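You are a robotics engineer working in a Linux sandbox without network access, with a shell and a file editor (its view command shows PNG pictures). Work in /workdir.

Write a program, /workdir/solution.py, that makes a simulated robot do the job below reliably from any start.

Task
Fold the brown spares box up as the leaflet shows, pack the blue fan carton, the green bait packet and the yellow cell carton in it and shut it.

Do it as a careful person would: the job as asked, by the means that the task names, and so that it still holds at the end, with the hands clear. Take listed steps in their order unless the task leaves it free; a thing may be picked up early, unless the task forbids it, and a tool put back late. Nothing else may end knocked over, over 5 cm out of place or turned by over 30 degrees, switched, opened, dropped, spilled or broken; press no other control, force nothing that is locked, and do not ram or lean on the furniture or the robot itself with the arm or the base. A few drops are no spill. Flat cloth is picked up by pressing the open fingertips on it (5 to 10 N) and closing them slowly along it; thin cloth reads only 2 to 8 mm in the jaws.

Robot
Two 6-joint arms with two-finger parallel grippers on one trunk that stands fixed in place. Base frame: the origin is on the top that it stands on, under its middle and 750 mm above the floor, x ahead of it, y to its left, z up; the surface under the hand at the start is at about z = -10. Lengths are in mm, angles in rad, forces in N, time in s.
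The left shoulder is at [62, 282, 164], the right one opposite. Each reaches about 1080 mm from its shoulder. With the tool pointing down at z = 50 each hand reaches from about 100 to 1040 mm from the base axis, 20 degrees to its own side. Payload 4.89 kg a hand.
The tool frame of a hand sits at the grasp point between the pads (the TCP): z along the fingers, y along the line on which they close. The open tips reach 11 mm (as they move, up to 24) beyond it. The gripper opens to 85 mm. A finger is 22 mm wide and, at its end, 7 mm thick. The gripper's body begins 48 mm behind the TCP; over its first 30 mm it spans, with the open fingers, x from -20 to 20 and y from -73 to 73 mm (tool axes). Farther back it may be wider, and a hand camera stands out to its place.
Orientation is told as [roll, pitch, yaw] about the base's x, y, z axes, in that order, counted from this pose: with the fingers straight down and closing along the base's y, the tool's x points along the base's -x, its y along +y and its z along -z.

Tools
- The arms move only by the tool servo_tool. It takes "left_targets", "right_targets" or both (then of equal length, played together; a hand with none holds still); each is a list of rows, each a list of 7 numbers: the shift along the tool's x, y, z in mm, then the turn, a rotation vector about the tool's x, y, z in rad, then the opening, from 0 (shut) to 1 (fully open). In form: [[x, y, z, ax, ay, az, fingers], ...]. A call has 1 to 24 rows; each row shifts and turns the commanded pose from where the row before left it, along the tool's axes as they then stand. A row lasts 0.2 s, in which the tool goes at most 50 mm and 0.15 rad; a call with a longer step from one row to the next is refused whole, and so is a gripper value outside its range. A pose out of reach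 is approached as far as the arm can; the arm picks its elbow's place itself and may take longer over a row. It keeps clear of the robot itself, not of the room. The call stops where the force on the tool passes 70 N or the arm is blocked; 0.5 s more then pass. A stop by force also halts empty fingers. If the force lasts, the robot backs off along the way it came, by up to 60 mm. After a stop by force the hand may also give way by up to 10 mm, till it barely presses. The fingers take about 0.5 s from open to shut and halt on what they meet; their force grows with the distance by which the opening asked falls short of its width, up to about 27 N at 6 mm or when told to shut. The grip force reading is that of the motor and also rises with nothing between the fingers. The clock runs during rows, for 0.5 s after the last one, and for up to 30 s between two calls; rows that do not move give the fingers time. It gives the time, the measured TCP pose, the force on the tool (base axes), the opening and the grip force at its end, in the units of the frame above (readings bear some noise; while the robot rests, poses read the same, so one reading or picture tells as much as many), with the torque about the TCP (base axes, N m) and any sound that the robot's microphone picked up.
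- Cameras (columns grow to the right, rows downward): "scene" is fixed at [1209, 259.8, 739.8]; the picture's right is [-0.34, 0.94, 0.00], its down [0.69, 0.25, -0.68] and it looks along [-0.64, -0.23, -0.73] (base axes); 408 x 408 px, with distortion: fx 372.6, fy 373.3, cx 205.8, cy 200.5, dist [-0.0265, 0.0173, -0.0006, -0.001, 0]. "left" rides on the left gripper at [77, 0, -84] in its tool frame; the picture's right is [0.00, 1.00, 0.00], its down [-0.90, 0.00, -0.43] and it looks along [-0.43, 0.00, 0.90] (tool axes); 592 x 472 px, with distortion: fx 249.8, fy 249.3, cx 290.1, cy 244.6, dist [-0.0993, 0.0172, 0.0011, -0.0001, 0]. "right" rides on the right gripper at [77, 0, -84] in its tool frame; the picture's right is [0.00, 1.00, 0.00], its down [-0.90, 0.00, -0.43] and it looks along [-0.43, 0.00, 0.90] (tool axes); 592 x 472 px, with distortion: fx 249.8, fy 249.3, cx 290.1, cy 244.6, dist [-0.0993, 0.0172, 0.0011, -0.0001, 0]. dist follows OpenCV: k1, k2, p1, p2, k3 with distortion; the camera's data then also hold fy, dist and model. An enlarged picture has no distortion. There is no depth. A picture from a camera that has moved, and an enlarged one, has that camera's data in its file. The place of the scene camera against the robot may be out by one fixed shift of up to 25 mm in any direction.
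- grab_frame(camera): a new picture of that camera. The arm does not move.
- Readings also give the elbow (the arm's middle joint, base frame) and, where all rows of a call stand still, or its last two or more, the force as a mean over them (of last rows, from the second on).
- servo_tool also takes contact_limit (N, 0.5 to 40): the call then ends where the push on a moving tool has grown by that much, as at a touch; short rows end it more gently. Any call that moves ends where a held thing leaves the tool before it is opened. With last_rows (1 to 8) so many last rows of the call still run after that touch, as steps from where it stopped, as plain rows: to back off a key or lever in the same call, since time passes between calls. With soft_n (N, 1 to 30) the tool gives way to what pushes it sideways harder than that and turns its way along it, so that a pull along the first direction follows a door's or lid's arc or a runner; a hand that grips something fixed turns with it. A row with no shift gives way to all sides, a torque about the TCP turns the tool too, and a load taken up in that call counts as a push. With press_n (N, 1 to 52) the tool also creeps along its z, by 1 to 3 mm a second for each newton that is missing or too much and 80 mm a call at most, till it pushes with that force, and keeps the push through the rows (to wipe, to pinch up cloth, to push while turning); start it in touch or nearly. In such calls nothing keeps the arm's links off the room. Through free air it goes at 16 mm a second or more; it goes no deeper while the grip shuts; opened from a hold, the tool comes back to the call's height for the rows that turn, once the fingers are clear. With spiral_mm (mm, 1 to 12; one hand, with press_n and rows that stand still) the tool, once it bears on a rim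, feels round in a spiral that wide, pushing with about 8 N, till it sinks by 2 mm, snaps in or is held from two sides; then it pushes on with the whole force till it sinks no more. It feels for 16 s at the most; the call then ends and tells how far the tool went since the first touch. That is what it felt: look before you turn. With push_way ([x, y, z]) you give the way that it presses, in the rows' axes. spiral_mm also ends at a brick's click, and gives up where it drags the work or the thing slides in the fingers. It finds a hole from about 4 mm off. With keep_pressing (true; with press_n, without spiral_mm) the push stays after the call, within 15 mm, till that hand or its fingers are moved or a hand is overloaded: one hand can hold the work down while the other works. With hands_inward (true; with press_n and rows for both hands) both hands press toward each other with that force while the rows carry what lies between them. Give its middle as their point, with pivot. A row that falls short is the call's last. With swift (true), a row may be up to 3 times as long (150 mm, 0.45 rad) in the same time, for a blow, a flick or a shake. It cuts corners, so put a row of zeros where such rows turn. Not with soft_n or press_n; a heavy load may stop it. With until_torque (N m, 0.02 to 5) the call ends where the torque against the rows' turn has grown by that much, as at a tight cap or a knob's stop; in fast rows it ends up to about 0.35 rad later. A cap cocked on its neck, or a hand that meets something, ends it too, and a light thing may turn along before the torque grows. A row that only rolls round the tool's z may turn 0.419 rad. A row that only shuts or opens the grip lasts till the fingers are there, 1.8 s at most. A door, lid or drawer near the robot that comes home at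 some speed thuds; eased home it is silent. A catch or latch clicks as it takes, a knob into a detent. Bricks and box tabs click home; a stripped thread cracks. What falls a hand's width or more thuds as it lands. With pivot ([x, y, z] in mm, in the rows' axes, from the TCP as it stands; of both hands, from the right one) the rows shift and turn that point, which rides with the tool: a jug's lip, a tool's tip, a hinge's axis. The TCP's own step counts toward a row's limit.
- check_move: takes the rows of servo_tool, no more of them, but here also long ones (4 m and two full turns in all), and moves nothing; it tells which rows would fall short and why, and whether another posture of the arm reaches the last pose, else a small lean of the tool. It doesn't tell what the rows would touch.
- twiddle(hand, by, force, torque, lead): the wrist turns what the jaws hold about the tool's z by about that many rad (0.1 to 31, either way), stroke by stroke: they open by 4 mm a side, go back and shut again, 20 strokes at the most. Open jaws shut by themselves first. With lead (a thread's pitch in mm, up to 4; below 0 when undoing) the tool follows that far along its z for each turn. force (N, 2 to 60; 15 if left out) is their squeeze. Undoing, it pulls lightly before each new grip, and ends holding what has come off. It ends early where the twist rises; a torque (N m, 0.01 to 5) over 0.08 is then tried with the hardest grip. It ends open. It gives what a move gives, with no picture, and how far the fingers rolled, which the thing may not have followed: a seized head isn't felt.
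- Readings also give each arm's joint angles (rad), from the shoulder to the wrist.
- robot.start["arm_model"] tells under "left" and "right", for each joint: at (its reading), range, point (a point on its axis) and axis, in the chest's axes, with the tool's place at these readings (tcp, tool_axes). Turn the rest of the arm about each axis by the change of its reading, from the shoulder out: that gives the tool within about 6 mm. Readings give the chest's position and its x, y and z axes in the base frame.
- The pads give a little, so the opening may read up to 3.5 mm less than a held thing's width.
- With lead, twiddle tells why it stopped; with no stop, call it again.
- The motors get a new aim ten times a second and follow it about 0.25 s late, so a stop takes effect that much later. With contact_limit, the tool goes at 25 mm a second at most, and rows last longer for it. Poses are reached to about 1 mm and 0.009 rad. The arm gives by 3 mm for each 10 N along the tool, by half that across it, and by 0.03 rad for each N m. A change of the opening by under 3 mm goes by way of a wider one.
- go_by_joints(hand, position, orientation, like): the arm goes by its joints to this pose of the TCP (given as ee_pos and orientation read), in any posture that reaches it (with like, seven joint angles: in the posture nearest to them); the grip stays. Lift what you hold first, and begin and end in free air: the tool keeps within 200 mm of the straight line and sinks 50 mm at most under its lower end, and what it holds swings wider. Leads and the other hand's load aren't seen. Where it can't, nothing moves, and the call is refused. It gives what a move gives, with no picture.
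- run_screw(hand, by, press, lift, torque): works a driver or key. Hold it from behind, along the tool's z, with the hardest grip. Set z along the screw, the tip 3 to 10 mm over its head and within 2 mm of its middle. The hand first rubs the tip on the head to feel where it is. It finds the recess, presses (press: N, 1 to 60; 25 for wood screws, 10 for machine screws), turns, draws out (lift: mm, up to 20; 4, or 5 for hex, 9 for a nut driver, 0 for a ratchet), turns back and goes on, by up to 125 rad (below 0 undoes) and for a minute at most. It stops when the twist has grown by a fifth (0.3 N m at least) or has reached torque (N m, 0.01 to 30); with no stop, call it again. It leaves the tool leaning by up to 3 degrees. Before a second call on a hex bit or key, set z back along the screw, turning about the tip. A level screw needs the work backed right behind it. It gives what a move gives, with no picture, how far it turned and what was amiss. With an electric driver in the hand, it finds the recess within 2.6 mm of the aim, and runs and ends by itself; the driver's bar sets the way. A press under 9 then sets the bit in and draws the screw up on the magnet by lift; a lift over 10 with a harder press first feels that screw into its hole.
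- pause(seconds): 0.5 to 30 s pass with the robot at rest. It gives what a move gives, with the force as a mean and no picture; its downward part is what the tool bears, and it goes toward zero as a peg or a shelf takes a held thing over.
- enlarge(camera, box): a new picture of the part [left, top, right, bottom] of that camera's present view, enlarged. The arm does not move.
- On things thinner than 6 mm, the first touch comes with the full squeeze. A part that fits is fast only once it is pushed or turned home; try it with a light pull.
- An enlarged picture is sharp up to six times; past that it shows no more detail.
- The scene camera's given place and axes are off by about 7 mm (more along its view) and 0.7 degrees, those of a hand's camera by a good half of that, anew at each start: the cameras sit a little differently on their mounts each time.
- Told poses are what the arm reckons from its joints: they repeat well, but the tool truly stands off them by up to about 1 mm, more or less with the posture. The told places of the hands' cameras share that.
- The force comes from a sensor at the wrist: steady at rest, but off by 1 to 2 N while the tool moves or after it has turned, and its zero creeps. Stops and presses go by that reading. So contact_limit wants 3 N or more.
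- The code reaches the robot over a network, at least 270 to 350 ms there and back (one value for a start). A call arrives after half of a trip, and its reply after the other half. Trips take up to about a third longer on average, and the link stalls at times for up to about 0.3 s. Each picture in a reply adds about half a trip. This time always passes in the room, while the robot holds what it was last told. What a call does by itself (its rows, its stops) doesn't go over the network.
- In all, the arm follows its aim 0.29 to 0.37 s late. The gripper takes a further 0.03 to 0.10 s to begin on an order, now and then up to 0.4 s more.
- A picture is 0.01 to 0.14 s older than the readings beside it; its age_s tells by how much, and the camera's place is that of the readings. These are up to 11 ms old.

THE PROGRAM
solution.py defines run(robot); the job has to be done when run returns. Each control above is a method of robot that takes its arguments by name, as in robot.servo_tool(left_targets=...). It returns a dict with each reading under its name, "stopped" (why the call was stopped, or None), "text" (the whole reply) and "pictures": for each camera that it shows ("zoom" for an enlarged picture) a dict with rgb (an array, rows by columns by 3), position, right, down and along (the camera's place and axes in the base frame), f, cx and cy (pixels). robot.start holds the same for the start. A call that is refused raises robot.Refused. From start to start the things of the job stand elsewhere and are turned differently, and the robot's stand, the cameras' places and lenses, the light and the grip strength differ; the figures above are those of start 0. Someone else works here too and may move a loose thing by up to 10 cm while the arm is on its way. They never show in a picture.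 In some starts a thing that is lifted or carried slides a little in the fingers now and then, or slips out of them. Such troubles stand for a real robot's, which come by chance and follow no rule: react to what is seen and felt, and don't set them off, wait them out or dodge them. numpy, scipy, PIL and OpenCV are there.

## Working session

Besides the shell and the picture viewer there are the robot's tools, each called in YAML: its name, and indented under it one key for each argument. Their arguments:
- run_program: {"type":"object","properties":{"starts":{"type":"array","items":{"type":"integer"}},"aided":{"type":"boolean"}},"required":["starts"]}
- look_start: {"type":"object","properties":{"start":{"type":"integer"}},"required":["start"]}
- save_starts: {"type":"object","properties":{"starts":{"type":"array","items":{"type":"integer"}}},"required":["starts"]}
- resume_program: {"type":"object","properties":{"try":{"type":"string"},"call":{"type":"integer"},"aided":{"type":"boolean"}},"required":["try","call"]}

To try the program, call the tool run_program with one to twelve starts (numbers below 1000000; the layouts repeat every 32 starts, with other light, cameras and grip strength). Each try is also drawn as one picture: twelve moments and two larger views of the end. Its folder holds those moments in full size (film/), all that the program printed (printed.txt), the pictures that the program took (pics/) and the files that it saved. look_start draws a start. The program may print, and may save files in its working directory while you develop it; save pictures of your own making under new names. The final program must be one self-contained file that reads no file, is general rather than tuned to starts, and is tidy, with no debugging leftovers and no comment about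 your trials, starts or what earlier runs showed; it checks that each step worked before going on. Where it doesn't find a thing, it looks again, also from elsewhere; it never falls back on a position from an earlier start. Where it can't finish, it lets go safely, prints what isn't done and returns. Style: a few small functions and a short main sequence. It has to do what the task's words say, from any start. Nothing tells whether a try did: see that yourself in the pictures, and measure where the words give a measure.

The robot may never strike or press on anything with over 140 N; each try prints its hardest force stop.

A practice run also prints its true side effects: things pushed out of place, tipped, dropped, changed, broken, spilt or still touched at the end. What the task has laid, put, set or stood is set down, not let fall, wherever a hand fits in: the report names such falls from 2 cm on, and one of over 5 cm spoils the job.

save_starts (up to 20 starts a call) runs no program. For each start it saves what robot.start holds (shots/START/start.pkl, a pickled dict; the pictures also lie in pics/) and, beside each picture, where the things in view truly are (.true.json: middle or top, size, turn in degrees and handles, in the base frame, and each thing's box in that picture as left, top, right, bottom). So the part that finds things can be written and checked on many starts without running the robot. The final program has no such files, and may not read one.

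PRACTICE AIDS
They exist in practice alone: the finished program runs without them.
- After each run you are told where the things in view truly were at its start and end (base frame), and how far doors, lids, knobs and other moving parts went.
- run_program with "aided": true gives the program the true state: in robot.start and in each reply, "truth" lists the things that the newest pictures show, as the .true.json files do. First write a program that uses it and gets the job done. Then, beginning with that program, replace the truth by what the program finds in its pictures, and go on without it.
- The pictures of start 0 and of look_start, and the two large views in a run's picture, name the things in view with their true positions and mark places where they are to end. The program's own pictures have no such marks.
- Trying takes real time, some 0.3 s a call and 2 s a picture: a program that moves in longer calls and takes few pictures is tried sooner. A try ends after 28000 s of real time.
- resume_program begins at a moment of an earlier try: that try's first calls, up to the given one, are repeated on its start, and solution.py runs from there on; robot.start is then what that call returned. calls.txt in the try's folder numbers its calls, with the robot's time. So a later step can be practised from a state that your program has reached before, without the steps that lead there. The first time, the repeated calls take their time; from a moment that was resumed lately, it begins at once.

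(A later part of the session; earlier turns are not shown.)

View /workdir/view/scenes0.png

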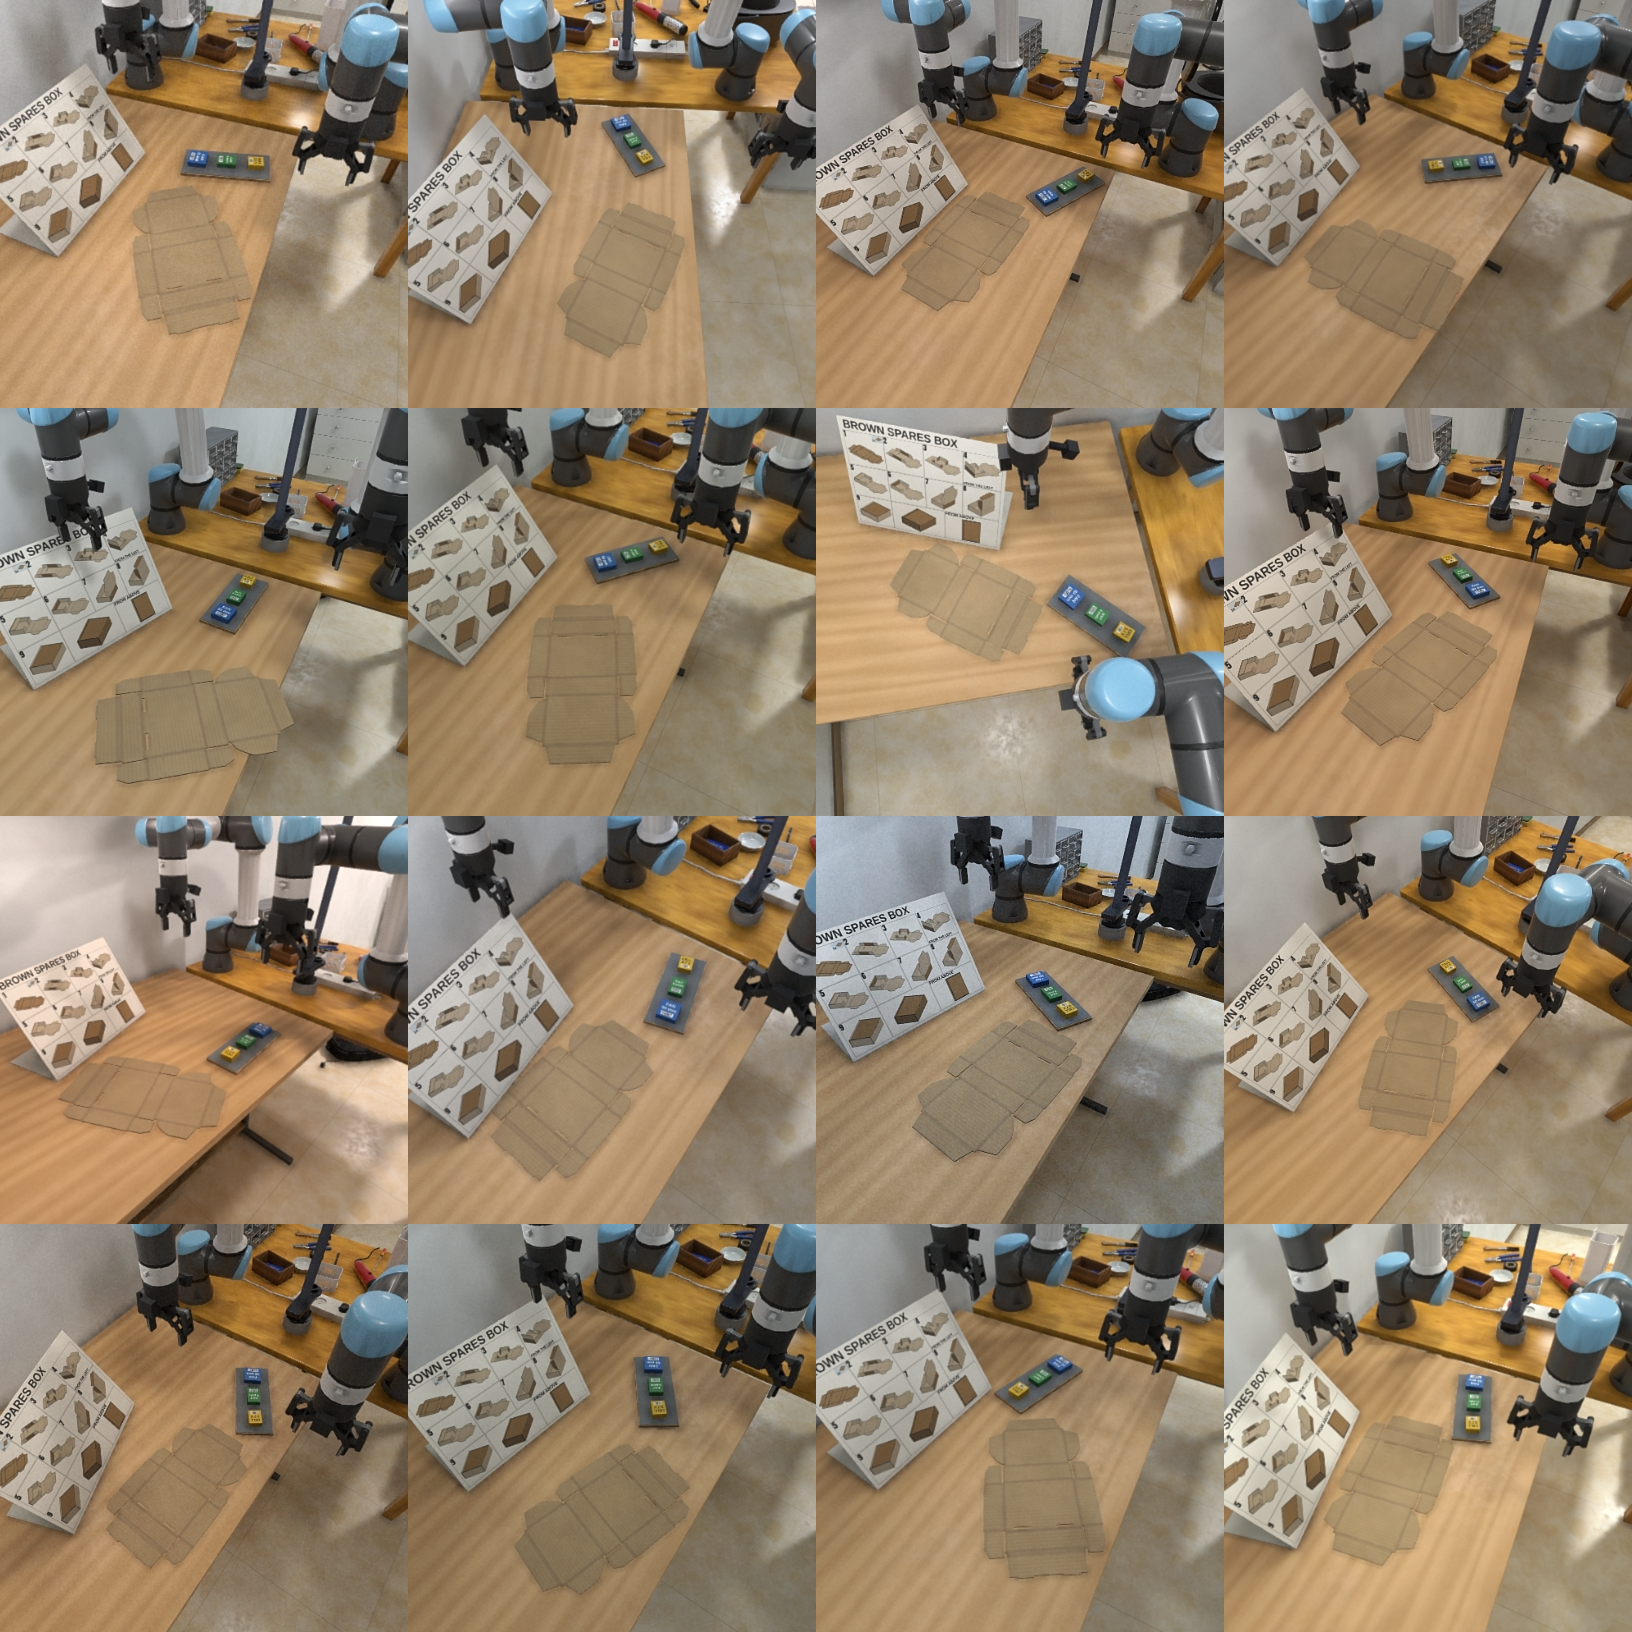

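```bash
cd /workdir; cat > lib0.py <<'E'
import numpy as np, cv2, pickle
from scipy.spatial.transform import Rotation as Rot
R0=np.diag([-1.,1.,-1.])
def rot_of(o): return Rot.from_euler('xyz',o).as_matrix()@R0
def rows_to(p0,Ra,p1,Rb,g,step=45,ast=0.14,n=None):
    rv=Rot.from_matrix(Ra.T@Rb).as_rotvec()
    if n is None: n=max(1,int(np.ceil(max(np.linalg.norm(p1-p0)/step,np.linalg.norm(rv)/ast))))
    rows=[];R=Ra
    for i in range(n):
        rows.append([*map(float,R.T@(p1-p0)/n),*map(float,rv/n),g]);R=R@Rot.from_rotvec(rv/n).as_matrix()
    return rows
def move(robot,st,hand,p,R,g=1.0):
    rows=rows_to(np.array(st[hand+'_ee_pos']),rot_of(st[hand+'_orientation']),np.array(p,float),R,g)
    for i in range(0,len(rows),24):
        st=robot.servo_tool(**{hand+'_targets':rows[i:i+24]})
    return st
E
cat lib0.py > solution.py; cat >> solution.py <<'E'
def run(robot):
    st=robot.start
    print(st.get('truth'))
    r=robot.enlarge(camera='scene',box=[10,0,210,150]); print(r['text']); print({k:v for k,v in r['pictures']['zoom'].items() if k!='rgb'}, r['pictures']['zoom']['rgb'].shape)
    st=move(robot,st,'right',[400,-300,400],R0)
    print(st['text']); print(st.keys())
    # left hand looks at the leaflet
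    R=Rot.from_euler('z',np.radians(-90-21)).as_matrix()@Rot.from_euler('y',np.radians(-35)).as_matrix()@R0
    st=move(robot,st,'left',[860,-80,230],R)
    print(st['text'])
    r=robot.grab_frame(camera='left')
    for b in ([100,20,300,180],[290,20,490,180],[100,160,300,320],[290,160,490,320]):
        robot.enlarge(camera='left',box=b)
    R=Rot.from_euler('z',np.radians(55)).as_matrix()@Rot.from_euler('y',np.radians(0)).as_matrix()@R0
    st=move(robot,st,'left',[750,0,200],R)
    r=robot.grab_frame(camera='left')
    pickle.dump(r,open('top.pkl','wb'))
    for t in r['truth']: print(t)
E
```

```text
(no output)
```

run_program:
  starts: [6]
  aided: true

```text
start 6: the program ran to its end; ended at 14 s after 10 calls; force stops 0; side effects: none; picture: runs/003_start6/film.png
truly, at the start (base frame, mm): brown spares box middle [675.0, -28.0, -8.0], turned -125.0 degrees; blue fan carton middle [423.0, -9.0, 11.0], turned 41.0 degrees; brown spares box inside top [676.0, -29.0, -7.0], turned -125.0 degrees; green bait packet middle [364.0, 51.0, 11.0], turned 45.0 degrees; yellow cell carton middle [304.0, 112.0, 12.0], turned 48.0 degrees; brown spares box right side middle [615.0, -113.0, -8.0], turned to -0.0 degrees (shut 90.0, open 0.0); brown spares box right front ear middle [544.0, -63.0, -8.0], turned to -0.0 degrees (shut 90.0, open 0.0); brown spares box right back ear middle [683.0, -161.0, -8.0], turned to 0.0 degrees (shut 90.0, open 0.0); brown spares box inner wall middle [564.0, 50.0, -8.0], turned to 0.0 degrees (shut 90.0, open 0.0); brown spares box left front ear middle [664.0, 107.0, -8.0], turned to -0.0 degrees (shut 90.0, open 0.0); box leaflet middle [762.0, -347.0, 123.0], turned 159.0 degrees; narrow parts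 board middle [364.0, 51.0, -4.0], turned 45.0 degrees; brown spares box wall top middle [585.0, 35.0, -8.0], turned to -0.0 degrees (shut 90.0, open 0.0); brown spares box front wall middle [606.0, 21.0, -8.0], turned to -0.0 degrees (shut 90.0, open 0.0); brown spares box right lid wing middle [757.0, -200.0, -8.0], turned to 0.0 degrees (shut 90.0, open 0.0); brown spares box back wall middle [744.0, -77.0, -8.0], turned to -0.0 degrees (shut 90.0, open 0.0)
truly, at the end (base frame, mm): brown spares box middle [675.0, -28.0, -8.0], turned -125.0 degrees; blue fan carton middle [423.0, -9.0, 11.0], turned 41.0 degrees; brown spares box inside top [676.0, -29.0, -7.0], turned -125.0 degrees; green bait packet middle [364.0, 51.0, 11.0], turned 45.0 degrees; yellow cell carton middle [304.0, 112.0, 12.0], turned 48.0 degrees; brown spares box left back ear middle [803.0, 9.0, -8.0], turned to 0.0 degrees (shut 90.0, open 0.0); brown spares box left side middle [735.0, 57.0, -8.0], turned to -0.0 degrees (shut 90.0, open 0.0); brown spares box back wall middle [744.0, -77.0, -8.0], turned to -0.0 degrees (shut 90.0, open 0.0); brown spares box left lid wing middle [864.0, -47.0, -8.0], turned to 0.0 degrees (shut 90.0, open 0.0); brown spares box lid middle [808.0, -122.0, -8.0], turned to -0.0 degrees (shut 90.0, open 0.0); brown spares box left front ear middle [664.0, 107.0, -8.0], turned to -0.0 degrees (shut 90.0, open 0.0); brown spares box front wall middle [606.0, 21.0, -8.0], turned to -0.0 degrees (shut 90.0, open 0.0); brown spares box wall top middle [585.0, 35.0, -8.0], turned to -0.0 degrees (shut 90.0, open 0.0); brown spares box right back ear middle [683.0, -161.0, -8.0], turned to 0.0 degrees (shut 90.0, open 0.0); brown spares box right side middle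 [615.0, -113.0, -8.0], turned to -0.0 degrees (shut 90.0, open 0.0); brown spares box inner wall middle [564.0, 50.0, -8.0], turned to 0.0 degrees (shut 90.0, open 0.0)
truly, parts that move: brown spares box right side turns from 90 (shut) to 0 (open) degrees: -0 at the start, -0 to -0 on the way, -0 at the end; brown spares box right front ear turns from 90 (shut) to 0 (open) degrees: -0 at the start, -0 to -0 on the way, -0 at the end; brown spares box right back ear turns from 90 (shut) to 0 (open) degrees: 0 at the start, 0 to 0 on the way, 0 at the end; brown spares box inner wall turns from 90 (shut) to 0 (open) degrees: 0 at the start, 0 to 0 on the way, 0 at the end; brown spares box left front ear turns from 90 (shut) to 0 (open) degrees: -0 at the start, -0 to -0 on the way, -0 at the end; brown spares box wall top turns from 90 (shut) to 0 (open) degrees: -0 at the start, -0 to -0 on the way, -0 at the end; brown spares box front wall turns from 90 (shut) to 0 (open) degrees: -0 at the start, -0 to -0 on the way, -0 at the end; brown spares box right lid wing turns from 90 (shut) to 0 (open) degrees: 0 at the start, 0 to 0 on the way, 0 at the end
 bait packet', 'centre': [364.0, 51.0, 11.0], 'size': [40.0, 56.0, 17.0], 'yaw': 45.0, 'tilt': 0, 'foot_top_z': [2.0, 19.0]}
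{'name': 'yellow cell carton', 'centre': [304.0, 112.0, 12.0], 'size': [38.0, 46.0, 20.0], 'yaw': 48.0, 'tilt': 0, 'foot_top_z': [2.0, 22.0]}
{'name': 'brown spares box left back ear', 'centre': [803.0, 9.0, -8.0], 'handles': [[813.0, -10.0, -8.0]], 'moves': 'turns', 'axis': [-0.58, -0.82, 0.0], 'pivot': [783.0, 24.0, -8.0], 'now': 0.0, 'shut_open': [90.0, 0.0]}
{'name': 'brown spares box left side', 'centre': [735.0, 57.0, -8.0], 'moves': 'turns', 'axis': [0.82, -0.58, 0.0], 'pivot': [722.0, 39.0, -8.0], 'now': -0.0, 'shut_open': [90.0, 0.0]}
{'name': 'brown spares box back wall', 'centre': [744.0, -77.0, -8.0], 'moves': 'turns', 'axis': [-0.58, -0.82, 0.0], 'pivot': [725.0, -63.0, -8.0], 'now': -0.0, 'shut_open': [90.0, 0.0]}
{'name': 'brown spares box left lid wing', 'centre': [864.0, -47.0, -8.0], 'handles': [[880.0, -43.0, -8.0]], 'moves': 'turns', 'axis': [0.82, -0.58, 0.0], 'pivot': [853.0, -59.0, -8.0], 'now': 0.0, 'shut_open': [90.0, 0.0]}
{'name': 'brown spares box lid', 'centre': [808.0, -122.0, -8.0], 'moves': 'turns', 'axis': [-0.58, -0.82, 0.0], 'pivot': [762.0, -89.0, -8.0], 'now': -0.0, 'shut_open': [90.0, 0.0]}
{'name': 'brown spares box left front ear', 'centre': [664.0, 107.0, -8.0], 'handles': [[640.0, 112.0, -8.0]], 'moves': 'turns', 'axis': [0.58, 0.82, 0.0], 'pivot': [688.0, 91.0, -8.0], 'now': -0.0, 'shut_open': [90.0, 0.0]}
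{'name': 'brown spares box front wall', 'centre': [606.0, 21.0, -8.0], 'moves': 'turns', 'axis': [0.58, 0.82, 0.0], 'pivot': [625.0, 7.0, -8.0], 'now': -0.0, 'shut_open': [90.0, 0.0]}
{'name': 'brown spares box wall top', 'centre': [585.0, 35.0, -8.0], 'moves': 'turns', 'axis': [0.58, 0.82, 0.0], 'pivot': [588.0, 33.0, -8.0], 'now': -0.0, 'shut_open': [90.0, 0.0]}
{'name': 'brown spares box right back ear', 'centre': [683.0, -161.0, -8.0], 'handles': [[701.0, -169.0, -8.0]], 'moves': 'turns', 'axis': [-0.58, -0.82, 0.0], 'pivot': [662.0, -147.0, -8.0], 'now': 0.0, 'shut_open': [90.0, 0.0]}
{'name': 'brown spares box right side', 'centre': [615.0, -113.0, -8.0], 'moves': 'turns', 'axis': [-0.82, 0.58, 0.0], 'pivot': [628.0, -95.0, -8.0], 'now': -0.0, 'shut_open': [90.0, 0.0]}
{'name': 'brown spares box inner wall', 'centre': [564.0, 50.0, -8.0], 'handles': [[553.0, 58.0, -8.0]], 'moves': 'turns', 'axis': [0.58, 0.82, 0.0], 'pivot': [582.0, 37.0, -8.0], 'now': 0.0, 'shut_open': [90.0, 0.0]}
```

```bash
cd /workdir; ls -R runs/003_start6; cat runs/003_start6/calls.txt | cut -c1-200; sed -n 2,60p runs/003_start6/printed.txt | cut -c1-400
```

```text
runs/003_start6:
calls.txt
film
film.png
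pics
printed.txt
solution.py
top.pkl

runs/003_start6/film:
00_0s.png
01_0s.png
02_6s.png
03_6s.png
04_6s.png
05_6s.png
06_13s.png
07_13s.png
08_13s.png
09_13s.png
10_14s.png
11_14s.png

runs/003_start6/pics:
000_left.json
000_left.png
000_right.json
000_right.png
000_scene.json
000_scene.png
001_zoom.json
001_zoom.png
005_left.json
005_left.png
006_zoom.json
006_zoom.png
007_zoom.json
007_zoom.png
008_zoom.json
008_zoom.png
009_zoom.json
009_zoom.png
012_left.json
012_left.png
1 0.2 s enlarge
2 2.3 s servo_tool
3 6.1 s servo_tool
4 6.4 s grab_frame
5 6.9 s enlarge
6 7.4 s enlarge
7 7.8 s enlarge
8 8.3 s enlarge
9 13.5 s servo_tool
10 13.8 s grab_frame
2.03 times; it has an f, cx and cy of its own
{'position': array([ 638.2,  272.7, 1031.5]), 'right': array([-0.9874,  0.158 ,  0.    ]), 'down': array([ 0.1525,  0.9531, -0.2615]), 'along': array([-0.0413, -0.2582, -0.9652]), 'f': 786.2, 'cx': 399.1, 'cy': 426.2, 'age_s': 0.039} (408, 408, 3)
time: 2.3
left_ee_pos: [494.8, 264.8, 276.0]
left_orientation: [0.0, 0.0, 0.0]
left_wrist_force: [0.2, -0.1, -0.5]
left_moment: [0.02, 0.03, 0.01]
left_opening: 85.1
left_grip_force: 0.0
left_joint angles: [0.049, -0.105, 0.0, 1.852, 1.747, 1.571, 0.049]
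left_elbow: [16.0, 414.9, 587.0]
right_ee_pos: [399.9, -299.3, 399.9]
right_orientation: [0.004, -0.004, 0.0]
right_wrist_force: [-0.4, -0.3, -0.2]
right_moment: [0.05, -0.02, 0.01]
right_opening: 85.1
right_grip_force: 0.1
right_joint angles: [-0.042, -0.361, 0.0, 1.728, 1.37, 1.567, -0.042]
right_elbow: [-90.0, -407.0, 561.8]
right joints allow a turn about the tool's z of: [2.967, -2.967]
chest position: [0.0, -0.2, 164.1]
chest axes: [[1.0, -0.0001, 0.0], [0.0001, 1.0, 0.0], [0.0, 0.0, 1.0]]
dict_keys(['stopped', 'text', 'time', 'left_ee_pos', 'left_orientation', 'left_wrist_force', 'left_moment', 'left_opening', 'left_grip_force', 'left_joint angles', 'left_elbow', 'right_ee_pos', 'right_orientation', 'right_wrist_force', 'right_moment', 'right_opening', 'right_grip_force', 'right_joint angles', 'right_elbow', "right joints allow a turn about the tool's z of", 'chest position', 'ches
time: 6.1
left_ee_pos: [831.3, -53.7, 233.2]
left_orientation: [-0.047, -0.574, -1.766]
left_wrist_force: [-3.1, 2.6, -0.4]
left_moment: [-0.42, -0.31, 0.27]
left_opening: 85.1
left_grip_force: 0.1
left_joint angles: [0.253, 1.189, 0.0, 0.084, 1.255, 0.995, -1.532]
left_elbow: [440.1, 314.7, 323.0]
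left hand out of reach, approached as far as the arm can: row 14 (row 14: joint 3 at its end (1 is at the shoulder); short by 5.0 mm and 0.017 rad)
right_ee_pos: [400.2, -299.0, 399.8]
right_orientation: [0.002, -0.002, 0.0]
right_wrist_force: [-0.3, -0.4, -0.6]
right_moment: [0.06, -0.03, 0.01]
right_opening: 85.1
right_grip_force: 0.0
right_joint angles: [-0.04, -0.358, 0.0, 1.724, 1.367, 1.569, -0.038]
right_elbow: [-89.0, -406.9, 562.1]
left joints allow a turn about the tool's z of: [1.396, -4.538]
chest position: [0.0, -0.2, 164.1]
chest axes: [[1.0, -0.0001, 0.0], [0.0001, 1.0, 0.0], [0.0, 0.0, 1.0]]
{'name': 'brown spares box', 'centre': [675.0, -28.0, -8.0], 'size': [163.0, 123.0, 3.0], 'yaw': -125.0, 'tilt': 0, 'foot_top_z': [-10.0, -7.0]}
{'name': 'blue fan carton', 'centre': [423.0, -9.0, 11.0], 'size': [54.0, 54.0, 18.0], 'yaw': 41.0, 'tilt': 0, 'foot_top_z': [2.0, 20.0]}
{'name': 'brown spares box inside', 'top': [676.0, -29.0, -7.0], 'size': [136.0, 86.0], 'yaw': -125.0}
{'name': 'green bait packet', 'centre': [364.0, 51.0, 11.0], 'size': [40.0, 56.0, 17.0], 'yaw': 45.0, 'tilt': 0, 'foot_top_z': [2.0, 19.0]}
{'name': 'yellow cell carton', 'centre': [304.0, 112.0, 12.0], 'size': [38.0, 46.0, 20.0], 'yaw': 48.0, 'tilt': 0, 'foot_top_z': [2.0, 22.0]}
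{'name': 'brown spares box left back ear', 'centre': [803.0, 9.0, -8.0], 'handles': [[813.0, -10.0, -8.0]], 'moves': 'turns', 'axis': [-0.58, -0.82, 0.0], 'pivot': [783.0, 24.0, -8.0], 'now': 0.0, 'shut_open': [90.0, 0.0]}
{'name': 'brown spares box left side', 'centre': [735.0, 57.0, -8.0], 'moves': 'turns', 'axis': [0.82, -0.58, 0.0], 'pivot': [722.0, 39.0, -8.0], 'now': -0.0, 'shut_open': [90.0, 0.0]}
{'name': 'brown spares box back wall', 'centre': [744.0, -77.0, -8.0], 'moves': 'turns', 'axis': [-0.58, -0.82, 0.0], 'pivot': [725.0, -63.0, -8.0], 'now': -0.0, 'shut_open': [90.0, 0.0]}
{'name': 'brown spares box left lid wing', 'centre': [864.0, -47.0, -8.0], 'handles': [[880.0, -43.0, -8.0]], 'moves': 'turns', 'axis': [0.82, -0.58, 0.0], 'pivot': [853.0, -59.0, -8.0], 'now': 0.0, 'shut_open': [90.0, 0.0]}
{'name': 'brown spares box lid', 'centre': [808.0, -122.0, -8.0], 'moves': 'turns', 'axis': [-0.58, -0.82, 0.0], 'pivot': [762.0, -89.0, -8.0], 'now': -0.0, 'shut_open': [90.0, 0.0]}
{'name': 'brown spares box left front ear', 'centre': [664.0, 107.0, -8.0], 'handles': [[640.0, 112.0, -8.0]], 'moves': 'turns', 'axis': [0.58, 0.82, 0.0], 'pivot': [688.0, 91.0, -8.0], 'now': -0.0, 'shut_open': [90.0, 0.0]}
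{'name': 'brown spares box front wall', 'centre': [606.0, 21.0, -8.0], 'moves': 'turns', 'axis': [0.58, 0.82, 0.0], 'pivot': [625.0, 7.0, -8.0], 'now': -0.0, 'shut_open': [90.0, 0.0]}
{'name': 'brown spares box wall top', 'centre': [585.0, 35.0, -8.0], 'moves': 'turns', 'axis': [0.58, 0.82, 0.0], 'pivot': [588.0, 33.0, -8.0], 'now': -0.0, 'shut_open': [90.0, 0.0]}
{'name': 'brown spares box right back ear', 'centre': [683.0, -161.0, -8.0], 'handles': [[701.0, -169.0, -8.0]], 'moves': 'turns', 'axis': [-0.58, -0.82, 0.0], 'pivot': [662.0, -147.0, -8.0], 'now': 0.0, 'shut_open': [90.0, 0.0]}
{'name': 'brown spares box right side', 'centre': [615.0, -113.0, -8.0], 'moves': 'turns', 'axis': [-0.82, 0.58, 0.0], 'pivot': [628.0, -95.0, -8.0], 'now': -0.0, 'shut_open': [90.0, 0.0]}
```

View /workdir/runs/003_start6/film.png

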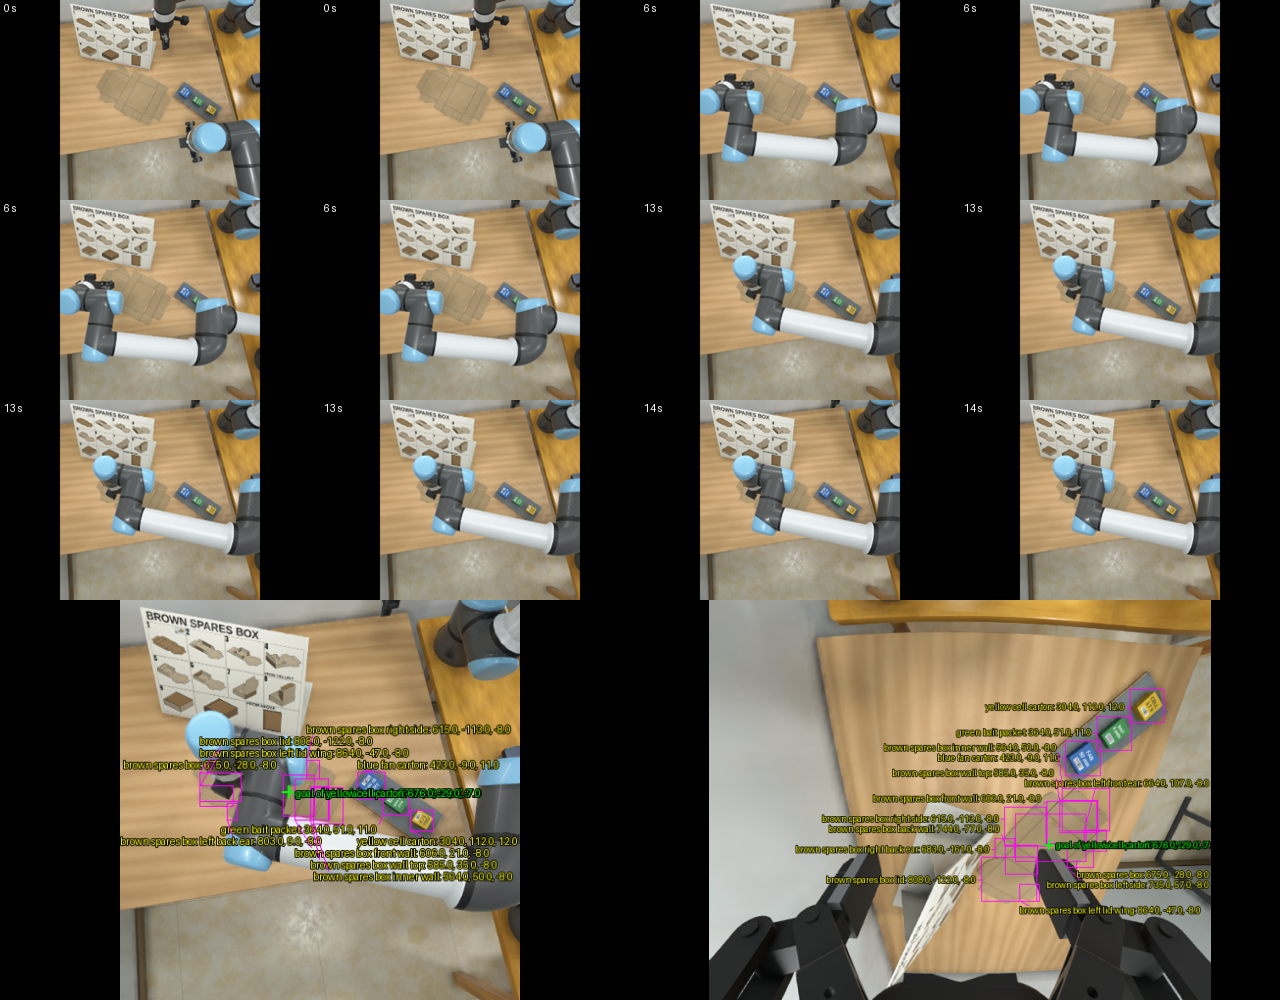

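View /workdir/runs/003_start6/pics/005_left.png

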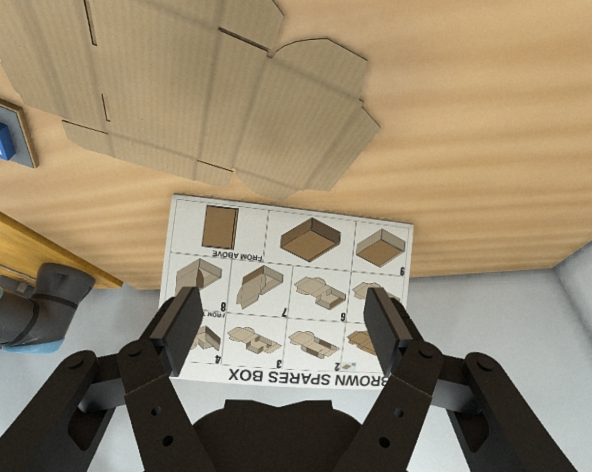

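View /workdir/runs/003_start6/pics/012_left.png

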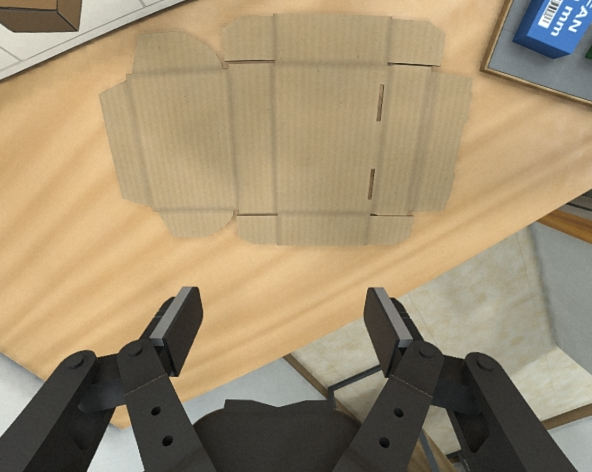

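View /workdir/runs/003_start6/pics/001_zoom.png

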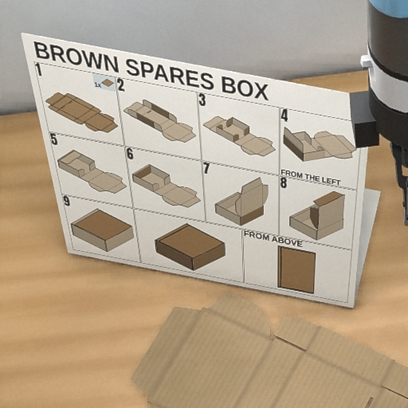

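```bash
cd /workdir; cat lib0.py > solution.py; cat >> solution.py <<'E'
def run(robot):
    st=robot.start
    st=move(robot,st,'right',[400,-300,400],R0)
    R=Rot.from_euler('z',np.radians(-90-21)).as_matrix()@Rot.from_euler('y',np.radians(-80)).as_matrix()@R0
    st=move(robot,st,'left',[780,-60,280],R)
    print(st['text'])
    out={}
    out['leaf']=robot.grab_frame(camera='left')['pictures']['left']
    out['z']=[]
    for y in (0,140):
      for x in (40,210,380):
        out['z'].append(robot.enlarge(camera='left',box=[x,y,x+188,y+150])['pictures']['zoom'])
    R=Rot.from_euler('z',np.radians(55)).as_matrix()@Rot.from_euler('y',np.radians(0)).as_matrix()@R0
    st=move(robot,st,'left',[760,0,200],R)
    out['top']=robot.grab_frame(camera='left')['pictures']['left']
    out['t']=[]
    for y in (0,130):
      for x in (70,210,350):
        out['t'].append(robot.enlarge(camera='left',box=[x,y,x+175,y+140])['pictures']['zoom'])
    out['st']=st
    pickle.dump(out,open('top.pkl','wb'))
E
```

```text
(no output)
```

run_program:
  starts: [6]
  aided: true

```text
start 6: the program ran to its end; ended at 19 s after 17 calls; force stops 0; side effects: none; picture: runs/004_start6/film.png
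truly, at the start (base frame, mm): brown spares box middle [675.0, -28.0, -8.0], turned -125.0 degrees; blue fan carton middle [423.0, -9.0, 11.0], turned 41.0 degrees; brown spares box inside top [676.0, -29.0, -7.0], turned -125.0 degrees; green bait packet middle [364.0, 51.0, 11.0], turned 45.0 degrees; yellow cell carton middle [304.0, 112.0, 12.0], turned 48.0 degrees; brown spares box right side middle [615.0, -113.0, -8.0], turned to -0.0 degrees (shut 90.0, open 0.0); brown spares box right front ear middle [544.0, -63.0, -8.0], turned to -0.0 degrees (shut 90.0, open 0.0); brown spares box right back ear middle [683.0, -161.0, -8.0], turned to 0.0 degrees (shut 90.0, open 0.0); brown spares box inner wall middle [564.0, 50.0, -8.0], turned to 0.0 degrees (shut 90.0, open 0.0); brown spares box left front ear middle [664.0, 107.0, -8.0], turned to -0.0 degrees (shut 90.0, open 0.0); box leaflet middle [762.0, -347.0, 123.0], turned 159.0 degrees; narrow parts board middle [364.0, 51.0, -4.0], turned 45.0 degrees; brown spares box wall top middle [585.0, 35.0, -8.0], turned to -0.0 degrees (shut 90.0, open 0.0); brown spares box front wall middle [606.0, 21.0, -8.0], turned to -0.0 degrees (shut 90.0, open 0.0); brown spares box right lid wing middle [757.0, -200.0, -8.0], turned to 0.0 degrees (shut 90.0, open 0.0); brown spares box back wall middle [744.0, -77.0, -8.0], turned to -0.0 degrees (shut 90.0, open 0.0)
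truly, at the end (base frame, mm): brown spares box middle [675.0, -28.0, -8.0], turned -125.0 degrees; blue fan carton middle [423.0, -9.0, 11.0], turned 41.0 degrees; brown spares box inside top [676.0, -29.0, -7.0], turned -125.0 degrees; green bait packet middle [364.0, 51.0, 11.0], turned 45.0 degrees; yellow cell carton middle [304.0, 112.0, 12.0], turned 48.0 degrees; brown spares box left back ear middle [803.0, 9.0, -8.0], turned to 0.0 degrees (shut 90.0, open 0.0); brown spares box left side middle [735.0, 57.0, -8.0], turned to -0.0 degrees (shut 90.0, open 0.0); brown spares box back wall middle [744.0, -77.0, -8.0], turned to -0.0 degrees (shut 90.0, open 0.0); brown spares box left lid wing middle [864.0, -47.0, -8.0], turned to 0.0 degrees (shut 90.0, open 0.0); brown spares box lid middle [808.0, -122.0, -8.0], turned to -0.0 degrees (shut 90.0, open 0.0); brown spares box left front ear middle [664.0, 107.0, -8.0], turned to -0.0 degrees (shut 90.0, open 0.0); brown spares box front wall middle [606.0, 21.0, -8.0], turned to -0.0 degrees (shut 90.0, open 0.0); brown spares box wall top middle [585.0, 35.0, -8.0], turned to -0.0 degrees (shut 90.0, open 0.0); brown spares box right back ear middle [683.0, -161.0, -8.0], turned to 0.0 degrees (shut 90.0, open 0.0); brown spares box right side middle [615.0, -113.0, -8.0], turned to -0.0 degrees (shut 90.0, open 0.0); brown spares box lid flap middle [869.0, -165.0, -8.0], turned to 0.0 degrees (shut 90.0, open 0.0)
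truly, parts that move: brown spares box right side turns from 90 (shut) to 0 (open) degrees: -0 at the start, -0 to -0 on the way, -0 at the end; brown spares box right front ear turns from 90 (shut) to 0 (open) degrees: -0 at the start, -0 to -0 on the way, -0 at the end; brown spares box right back ear turns from 90 (shut) to 0 (open) degrees: 0 at the start, 0 to 0 on the way, 0 at the end; brown spares box inner wall turns from 90 (shut) to 0 (open) degrees: 0 at the start, 0 to 0 on the way, 0 at the end; brown spares box left front ear turns from 90 (shut) to 0 (open) degrees: -0 at the start, -0 to -0 on the way, -0 at the end; brown spares box wall top turns from 90 (shut) to 0 (open) degrees: -0 at the start, -0 to -0 on the way, -0 at the end; brown spares box front wall turns from 90 (shut) to 0 (open) degrees: -0 at the start, -0 to -0 on the way, -0 at the end; brown spares box right lid wing turns from 90 (shut) to 0 (open) degrees: 0 at the start, 0 to 0 on the way, 0 at the end
time: 6.3
left_ee_pos: [780.6, -60.3, 280.6]
left_orientation: [0.007, -1.395, -1.941]
left_wrist_force: [-4.2, 4.7, -0.6]
left_moment: [-0.27, -0.07, 0.72]
left_opening: 85.1
left_grip_force: 0.1
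left_joint angles: [0.15, 1.114, 0.0, 0.333, 0.576, 0.278, -2.461]
left_elbow: [436.1, 355.7, 351.0]
right_ee_pos: [400.5, -299.1, 399.7]
right_orientation: [0.002, -0.002, -0.002]
right_wrist_force: [-0.6, 0.1, -0.8]
right_moment: [-0.01, -0.06, 0.0]
right_opening: 85.1
right_grip_force: 0.0
right_joint angles: [-0.04, -0.358, 0.0, 1.724, 1.368, 1.569, -0.038]
right_elbow: [-88.0, -406.9, 562.1]
left joints allow a turn about the tool's z of: [0.524, -5.411]
chest position: [0.0, -0.2, 164.1]
chest axes: [[1.0, -0.0001, 0.0], [0.0001, 1.0, 0.0], [0.0, 0.0, 1.0]]
```

```bash
cd /workdir; python3 -c "
import pickle,numpy as np,cv2
o=pickle.load(open('runs/004_start6/top.pkl','rb'))
z=[p['rgb'] for p in o['z']]
print([a.shape for a in z])
im=np.vstack([np.hstack(z[:3]),np.hstack(z[3:])])[::-1,::-1]
cv2.imwrite('view/leaf.png',im[:,:,::-1])
cv2.imwrite('view/leaf0.png',o['leaf']['rgb'][::-1,::-1,::-1])
"
```

```text
[(476, 592, 3), (476, 592, 3), (476, 592, 3), (476, 592, 3), (476, 592, 3), (476, 592, 3)]
```

View /workdir/view/leaf.png

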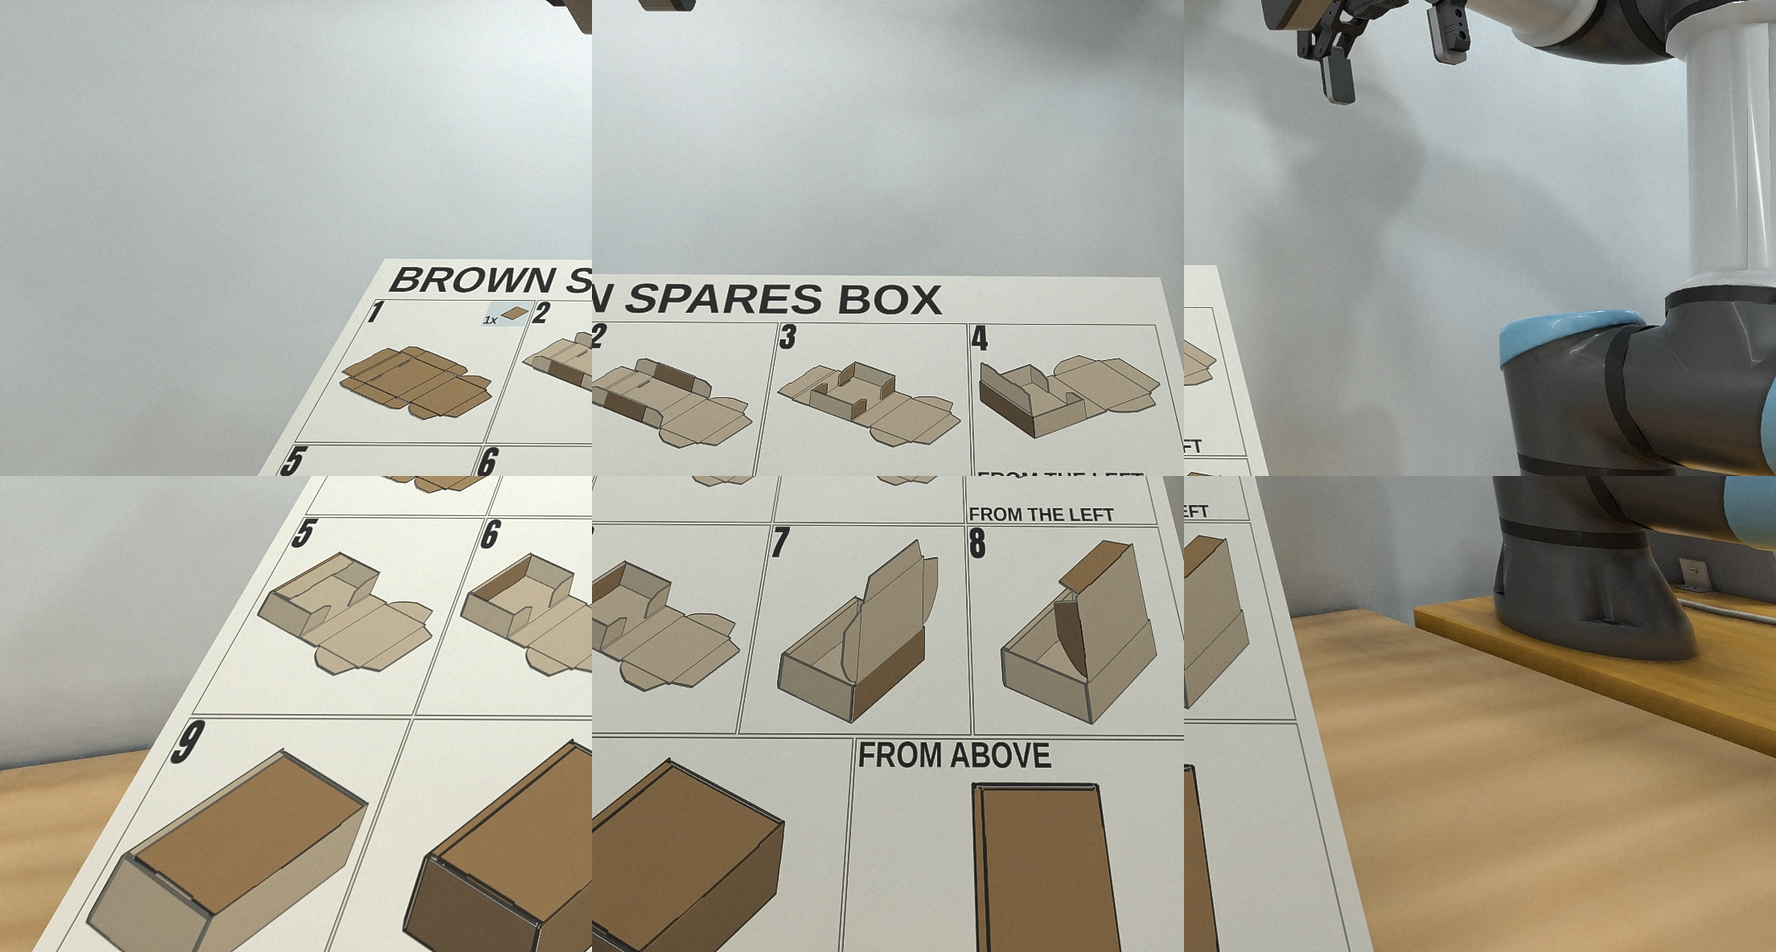

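```bash
cd /workdir; cat > vis.py <<'E'
import numpy as np, cv2
def project(p,P):
    d=np.asarray(P,float)-p['position']
    z=d@p['along']; x=d@p['right']/z; y=d@p['down']/z
    if 'dist' in p:
        k1,k2,p1,p2,k3=p['dist']; r=x*x+y*y; f=1+k1*r+k2*r*r+k3*r**3
        x,y=x*f+2*p1*x*y+p2*(r+2*x*x), y*f+p1*(r+2*y*y)+2*p2*x*y
    uv=np.stack([p['f']*x+p['cx'],p.get('fy',p['f'])*y+p['cy']],-1)
    uv[z<=0]=-1e4
    return uv
def ortho(p,c,yaw,z,xr,yr,s):
    xs=np.arange(xr[0],xr[1],1/s); ys=np.arange(yr[0],yr[1],1/s)
    Y,X=np.meshgrid(ys,xs)
    P=np.stack([c[0]+np.cos(yaw)*X-np.sin(yaw)*Y,c[1]+np.sin(yaw)*X+np.cos(yaw)*Y,np.full_like(X,z)],-1)
    uv=project(p,P).astype(np.float32)
    return cv2.remap(p['rgb'],uv[...,0],uv[...,1],cv2.INTER_CUBIC)
E
python3 -c "
from vis import *
import pickle,json,glob
o=pickle.load(open('runs/004_start6/top.pkl','rb'))
acc=None
for p in o['t']:
    im=ortho(p,(676,-28.6),np.radians(-125.2),-7,(-140,140),(-180,275),4)
    acc=im if acc is None else np.where(cv2.erode((im.sum(2)>0).astype(np.uint8),np.ones((9,9)))[...,None]>0,im,acc)
cv2.imwrite('view/ortho_raw.png',acc[:,:,::-1])
for y in range(-180,275,10):
    cv2.line(acc,((y+180)*4,0),((y+180)*4,12),(0,0,255),1)
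    if y%20==0: cv2.putText(acc,str(y),((y+180)*4-12,26),0,0.4,(0,0,255))
for x in range(-140,140,10):
    cv2.line(acc,(0,(x+140)*4),(12,(x+140)*4),(0,0,255),1); cv2.putText(acc,str(x),(14,(x+140)*4+4),0,0.4,(0,0,255))
cv2.imwrite('view/ortho.png',acc[:,:,::-1])
# pivots in box frame, averaged
import collections
A=collections.defaultdict(list)
for d in glob.glob('shots/*'):
    th={}
    for f in glob.glob(d+'/pics/*.true.json'):
        for t in json.load(open(f))['things']: th[t['name']]=t
    if 'brown spares box' not in th: continue
    b=th['brown spares box'];a=np.radians(b['yaw']);R=np.array([[np.cos(a),-np.sin(a),0],[np.sin(a),np.cos(a),0],[0,0,1]])
    for n,t in th.items():
        if 'pivot' in t:
            A[n].append(np.r_[R.T@(np.array(t['pivot'])-b['centre']),R.T@t['axis'],R.T@(np.array(t['centre'])-b['centre']),R.T@(np.array(t.get('handles',[b['centre']])[0])-b['centre'])])
        if 'top' in t: A[n].append(R.T@(np.array(t['top'])-b['centre']))
np.set_printoptions(precision=1,suppress=True,linewidth=200)
for n in sorted(A): print(n[17:].ljust(18),len(A[n]),np.mean(A[n],0))
"
```

```text
back wall          16 [ 0.1 61.7  0.   1.   0.   0.   0.1 84.2  0.   0.   0.   0. ]
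front wall         23 [  0.1 -61.6   0.   -1.   -0.    0.   -0.  -84.3   0.    0.    0.    0. ]
inner wall         20 [   0.1 -113.4    0.    -1.    -0.     0.     0.2 -135.6    0.     0.2 -149.7    0. ]
inside             32 [-0.1  1.7  1. ]
left back ear      21 [-104.7   58.1    0.     1.     0.     0.  -103.9   83.6    0.   -94.7  102.7    0. ]
left front ear     20 [-104.8  -58.4    0.    -1.    -0.     0.  -104.   -86.8    0.   -94.6 -108.9    0. ]
left lid wing      17 [ -76.9  163.4    0.    -0.     1.     0.   -93.4  165.9    0.  -106.   176.4    0. ]
left side          22 [ -81.5   -0.1    0.    -0.     1.     0.  -104.1   -0.1    0.     0.     0.     0. ]
lid                17 [ -0.  106.5   0.    1.    0.    0.   -0.  163.3   0.    0.    0.    0. ]
lid flap           16 [  0.3 219.8   0.    1.    0.    0.    0.3 237.7   0.    0.1 248.6   0. ]
right back ear     26 [104.8  58.1   0.    1.    0.    0.  104.   83.7   0.   99.9 102.6   0. ]
right front ear    25 [ 104.7  -58.3    0.    -1.    -0.     0.   104.1  -86.8    0.    99.8 -109.1    0. ]
right lid wing     20 [ 77.2 163.3   0.   -0.   -1.    0.   93.9 165.8   0.  106.2 176.3   0. ]
right side         26 [ 81.5   0.1   0.    0.   -1.    0.  104.2  -0.1   0.    0.    0.    0. ]
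wall top           21 [   0.  -106.6    0.    -1.    -0.     0.     0.1 -110.2    0.     0.     0.     0. ]
```

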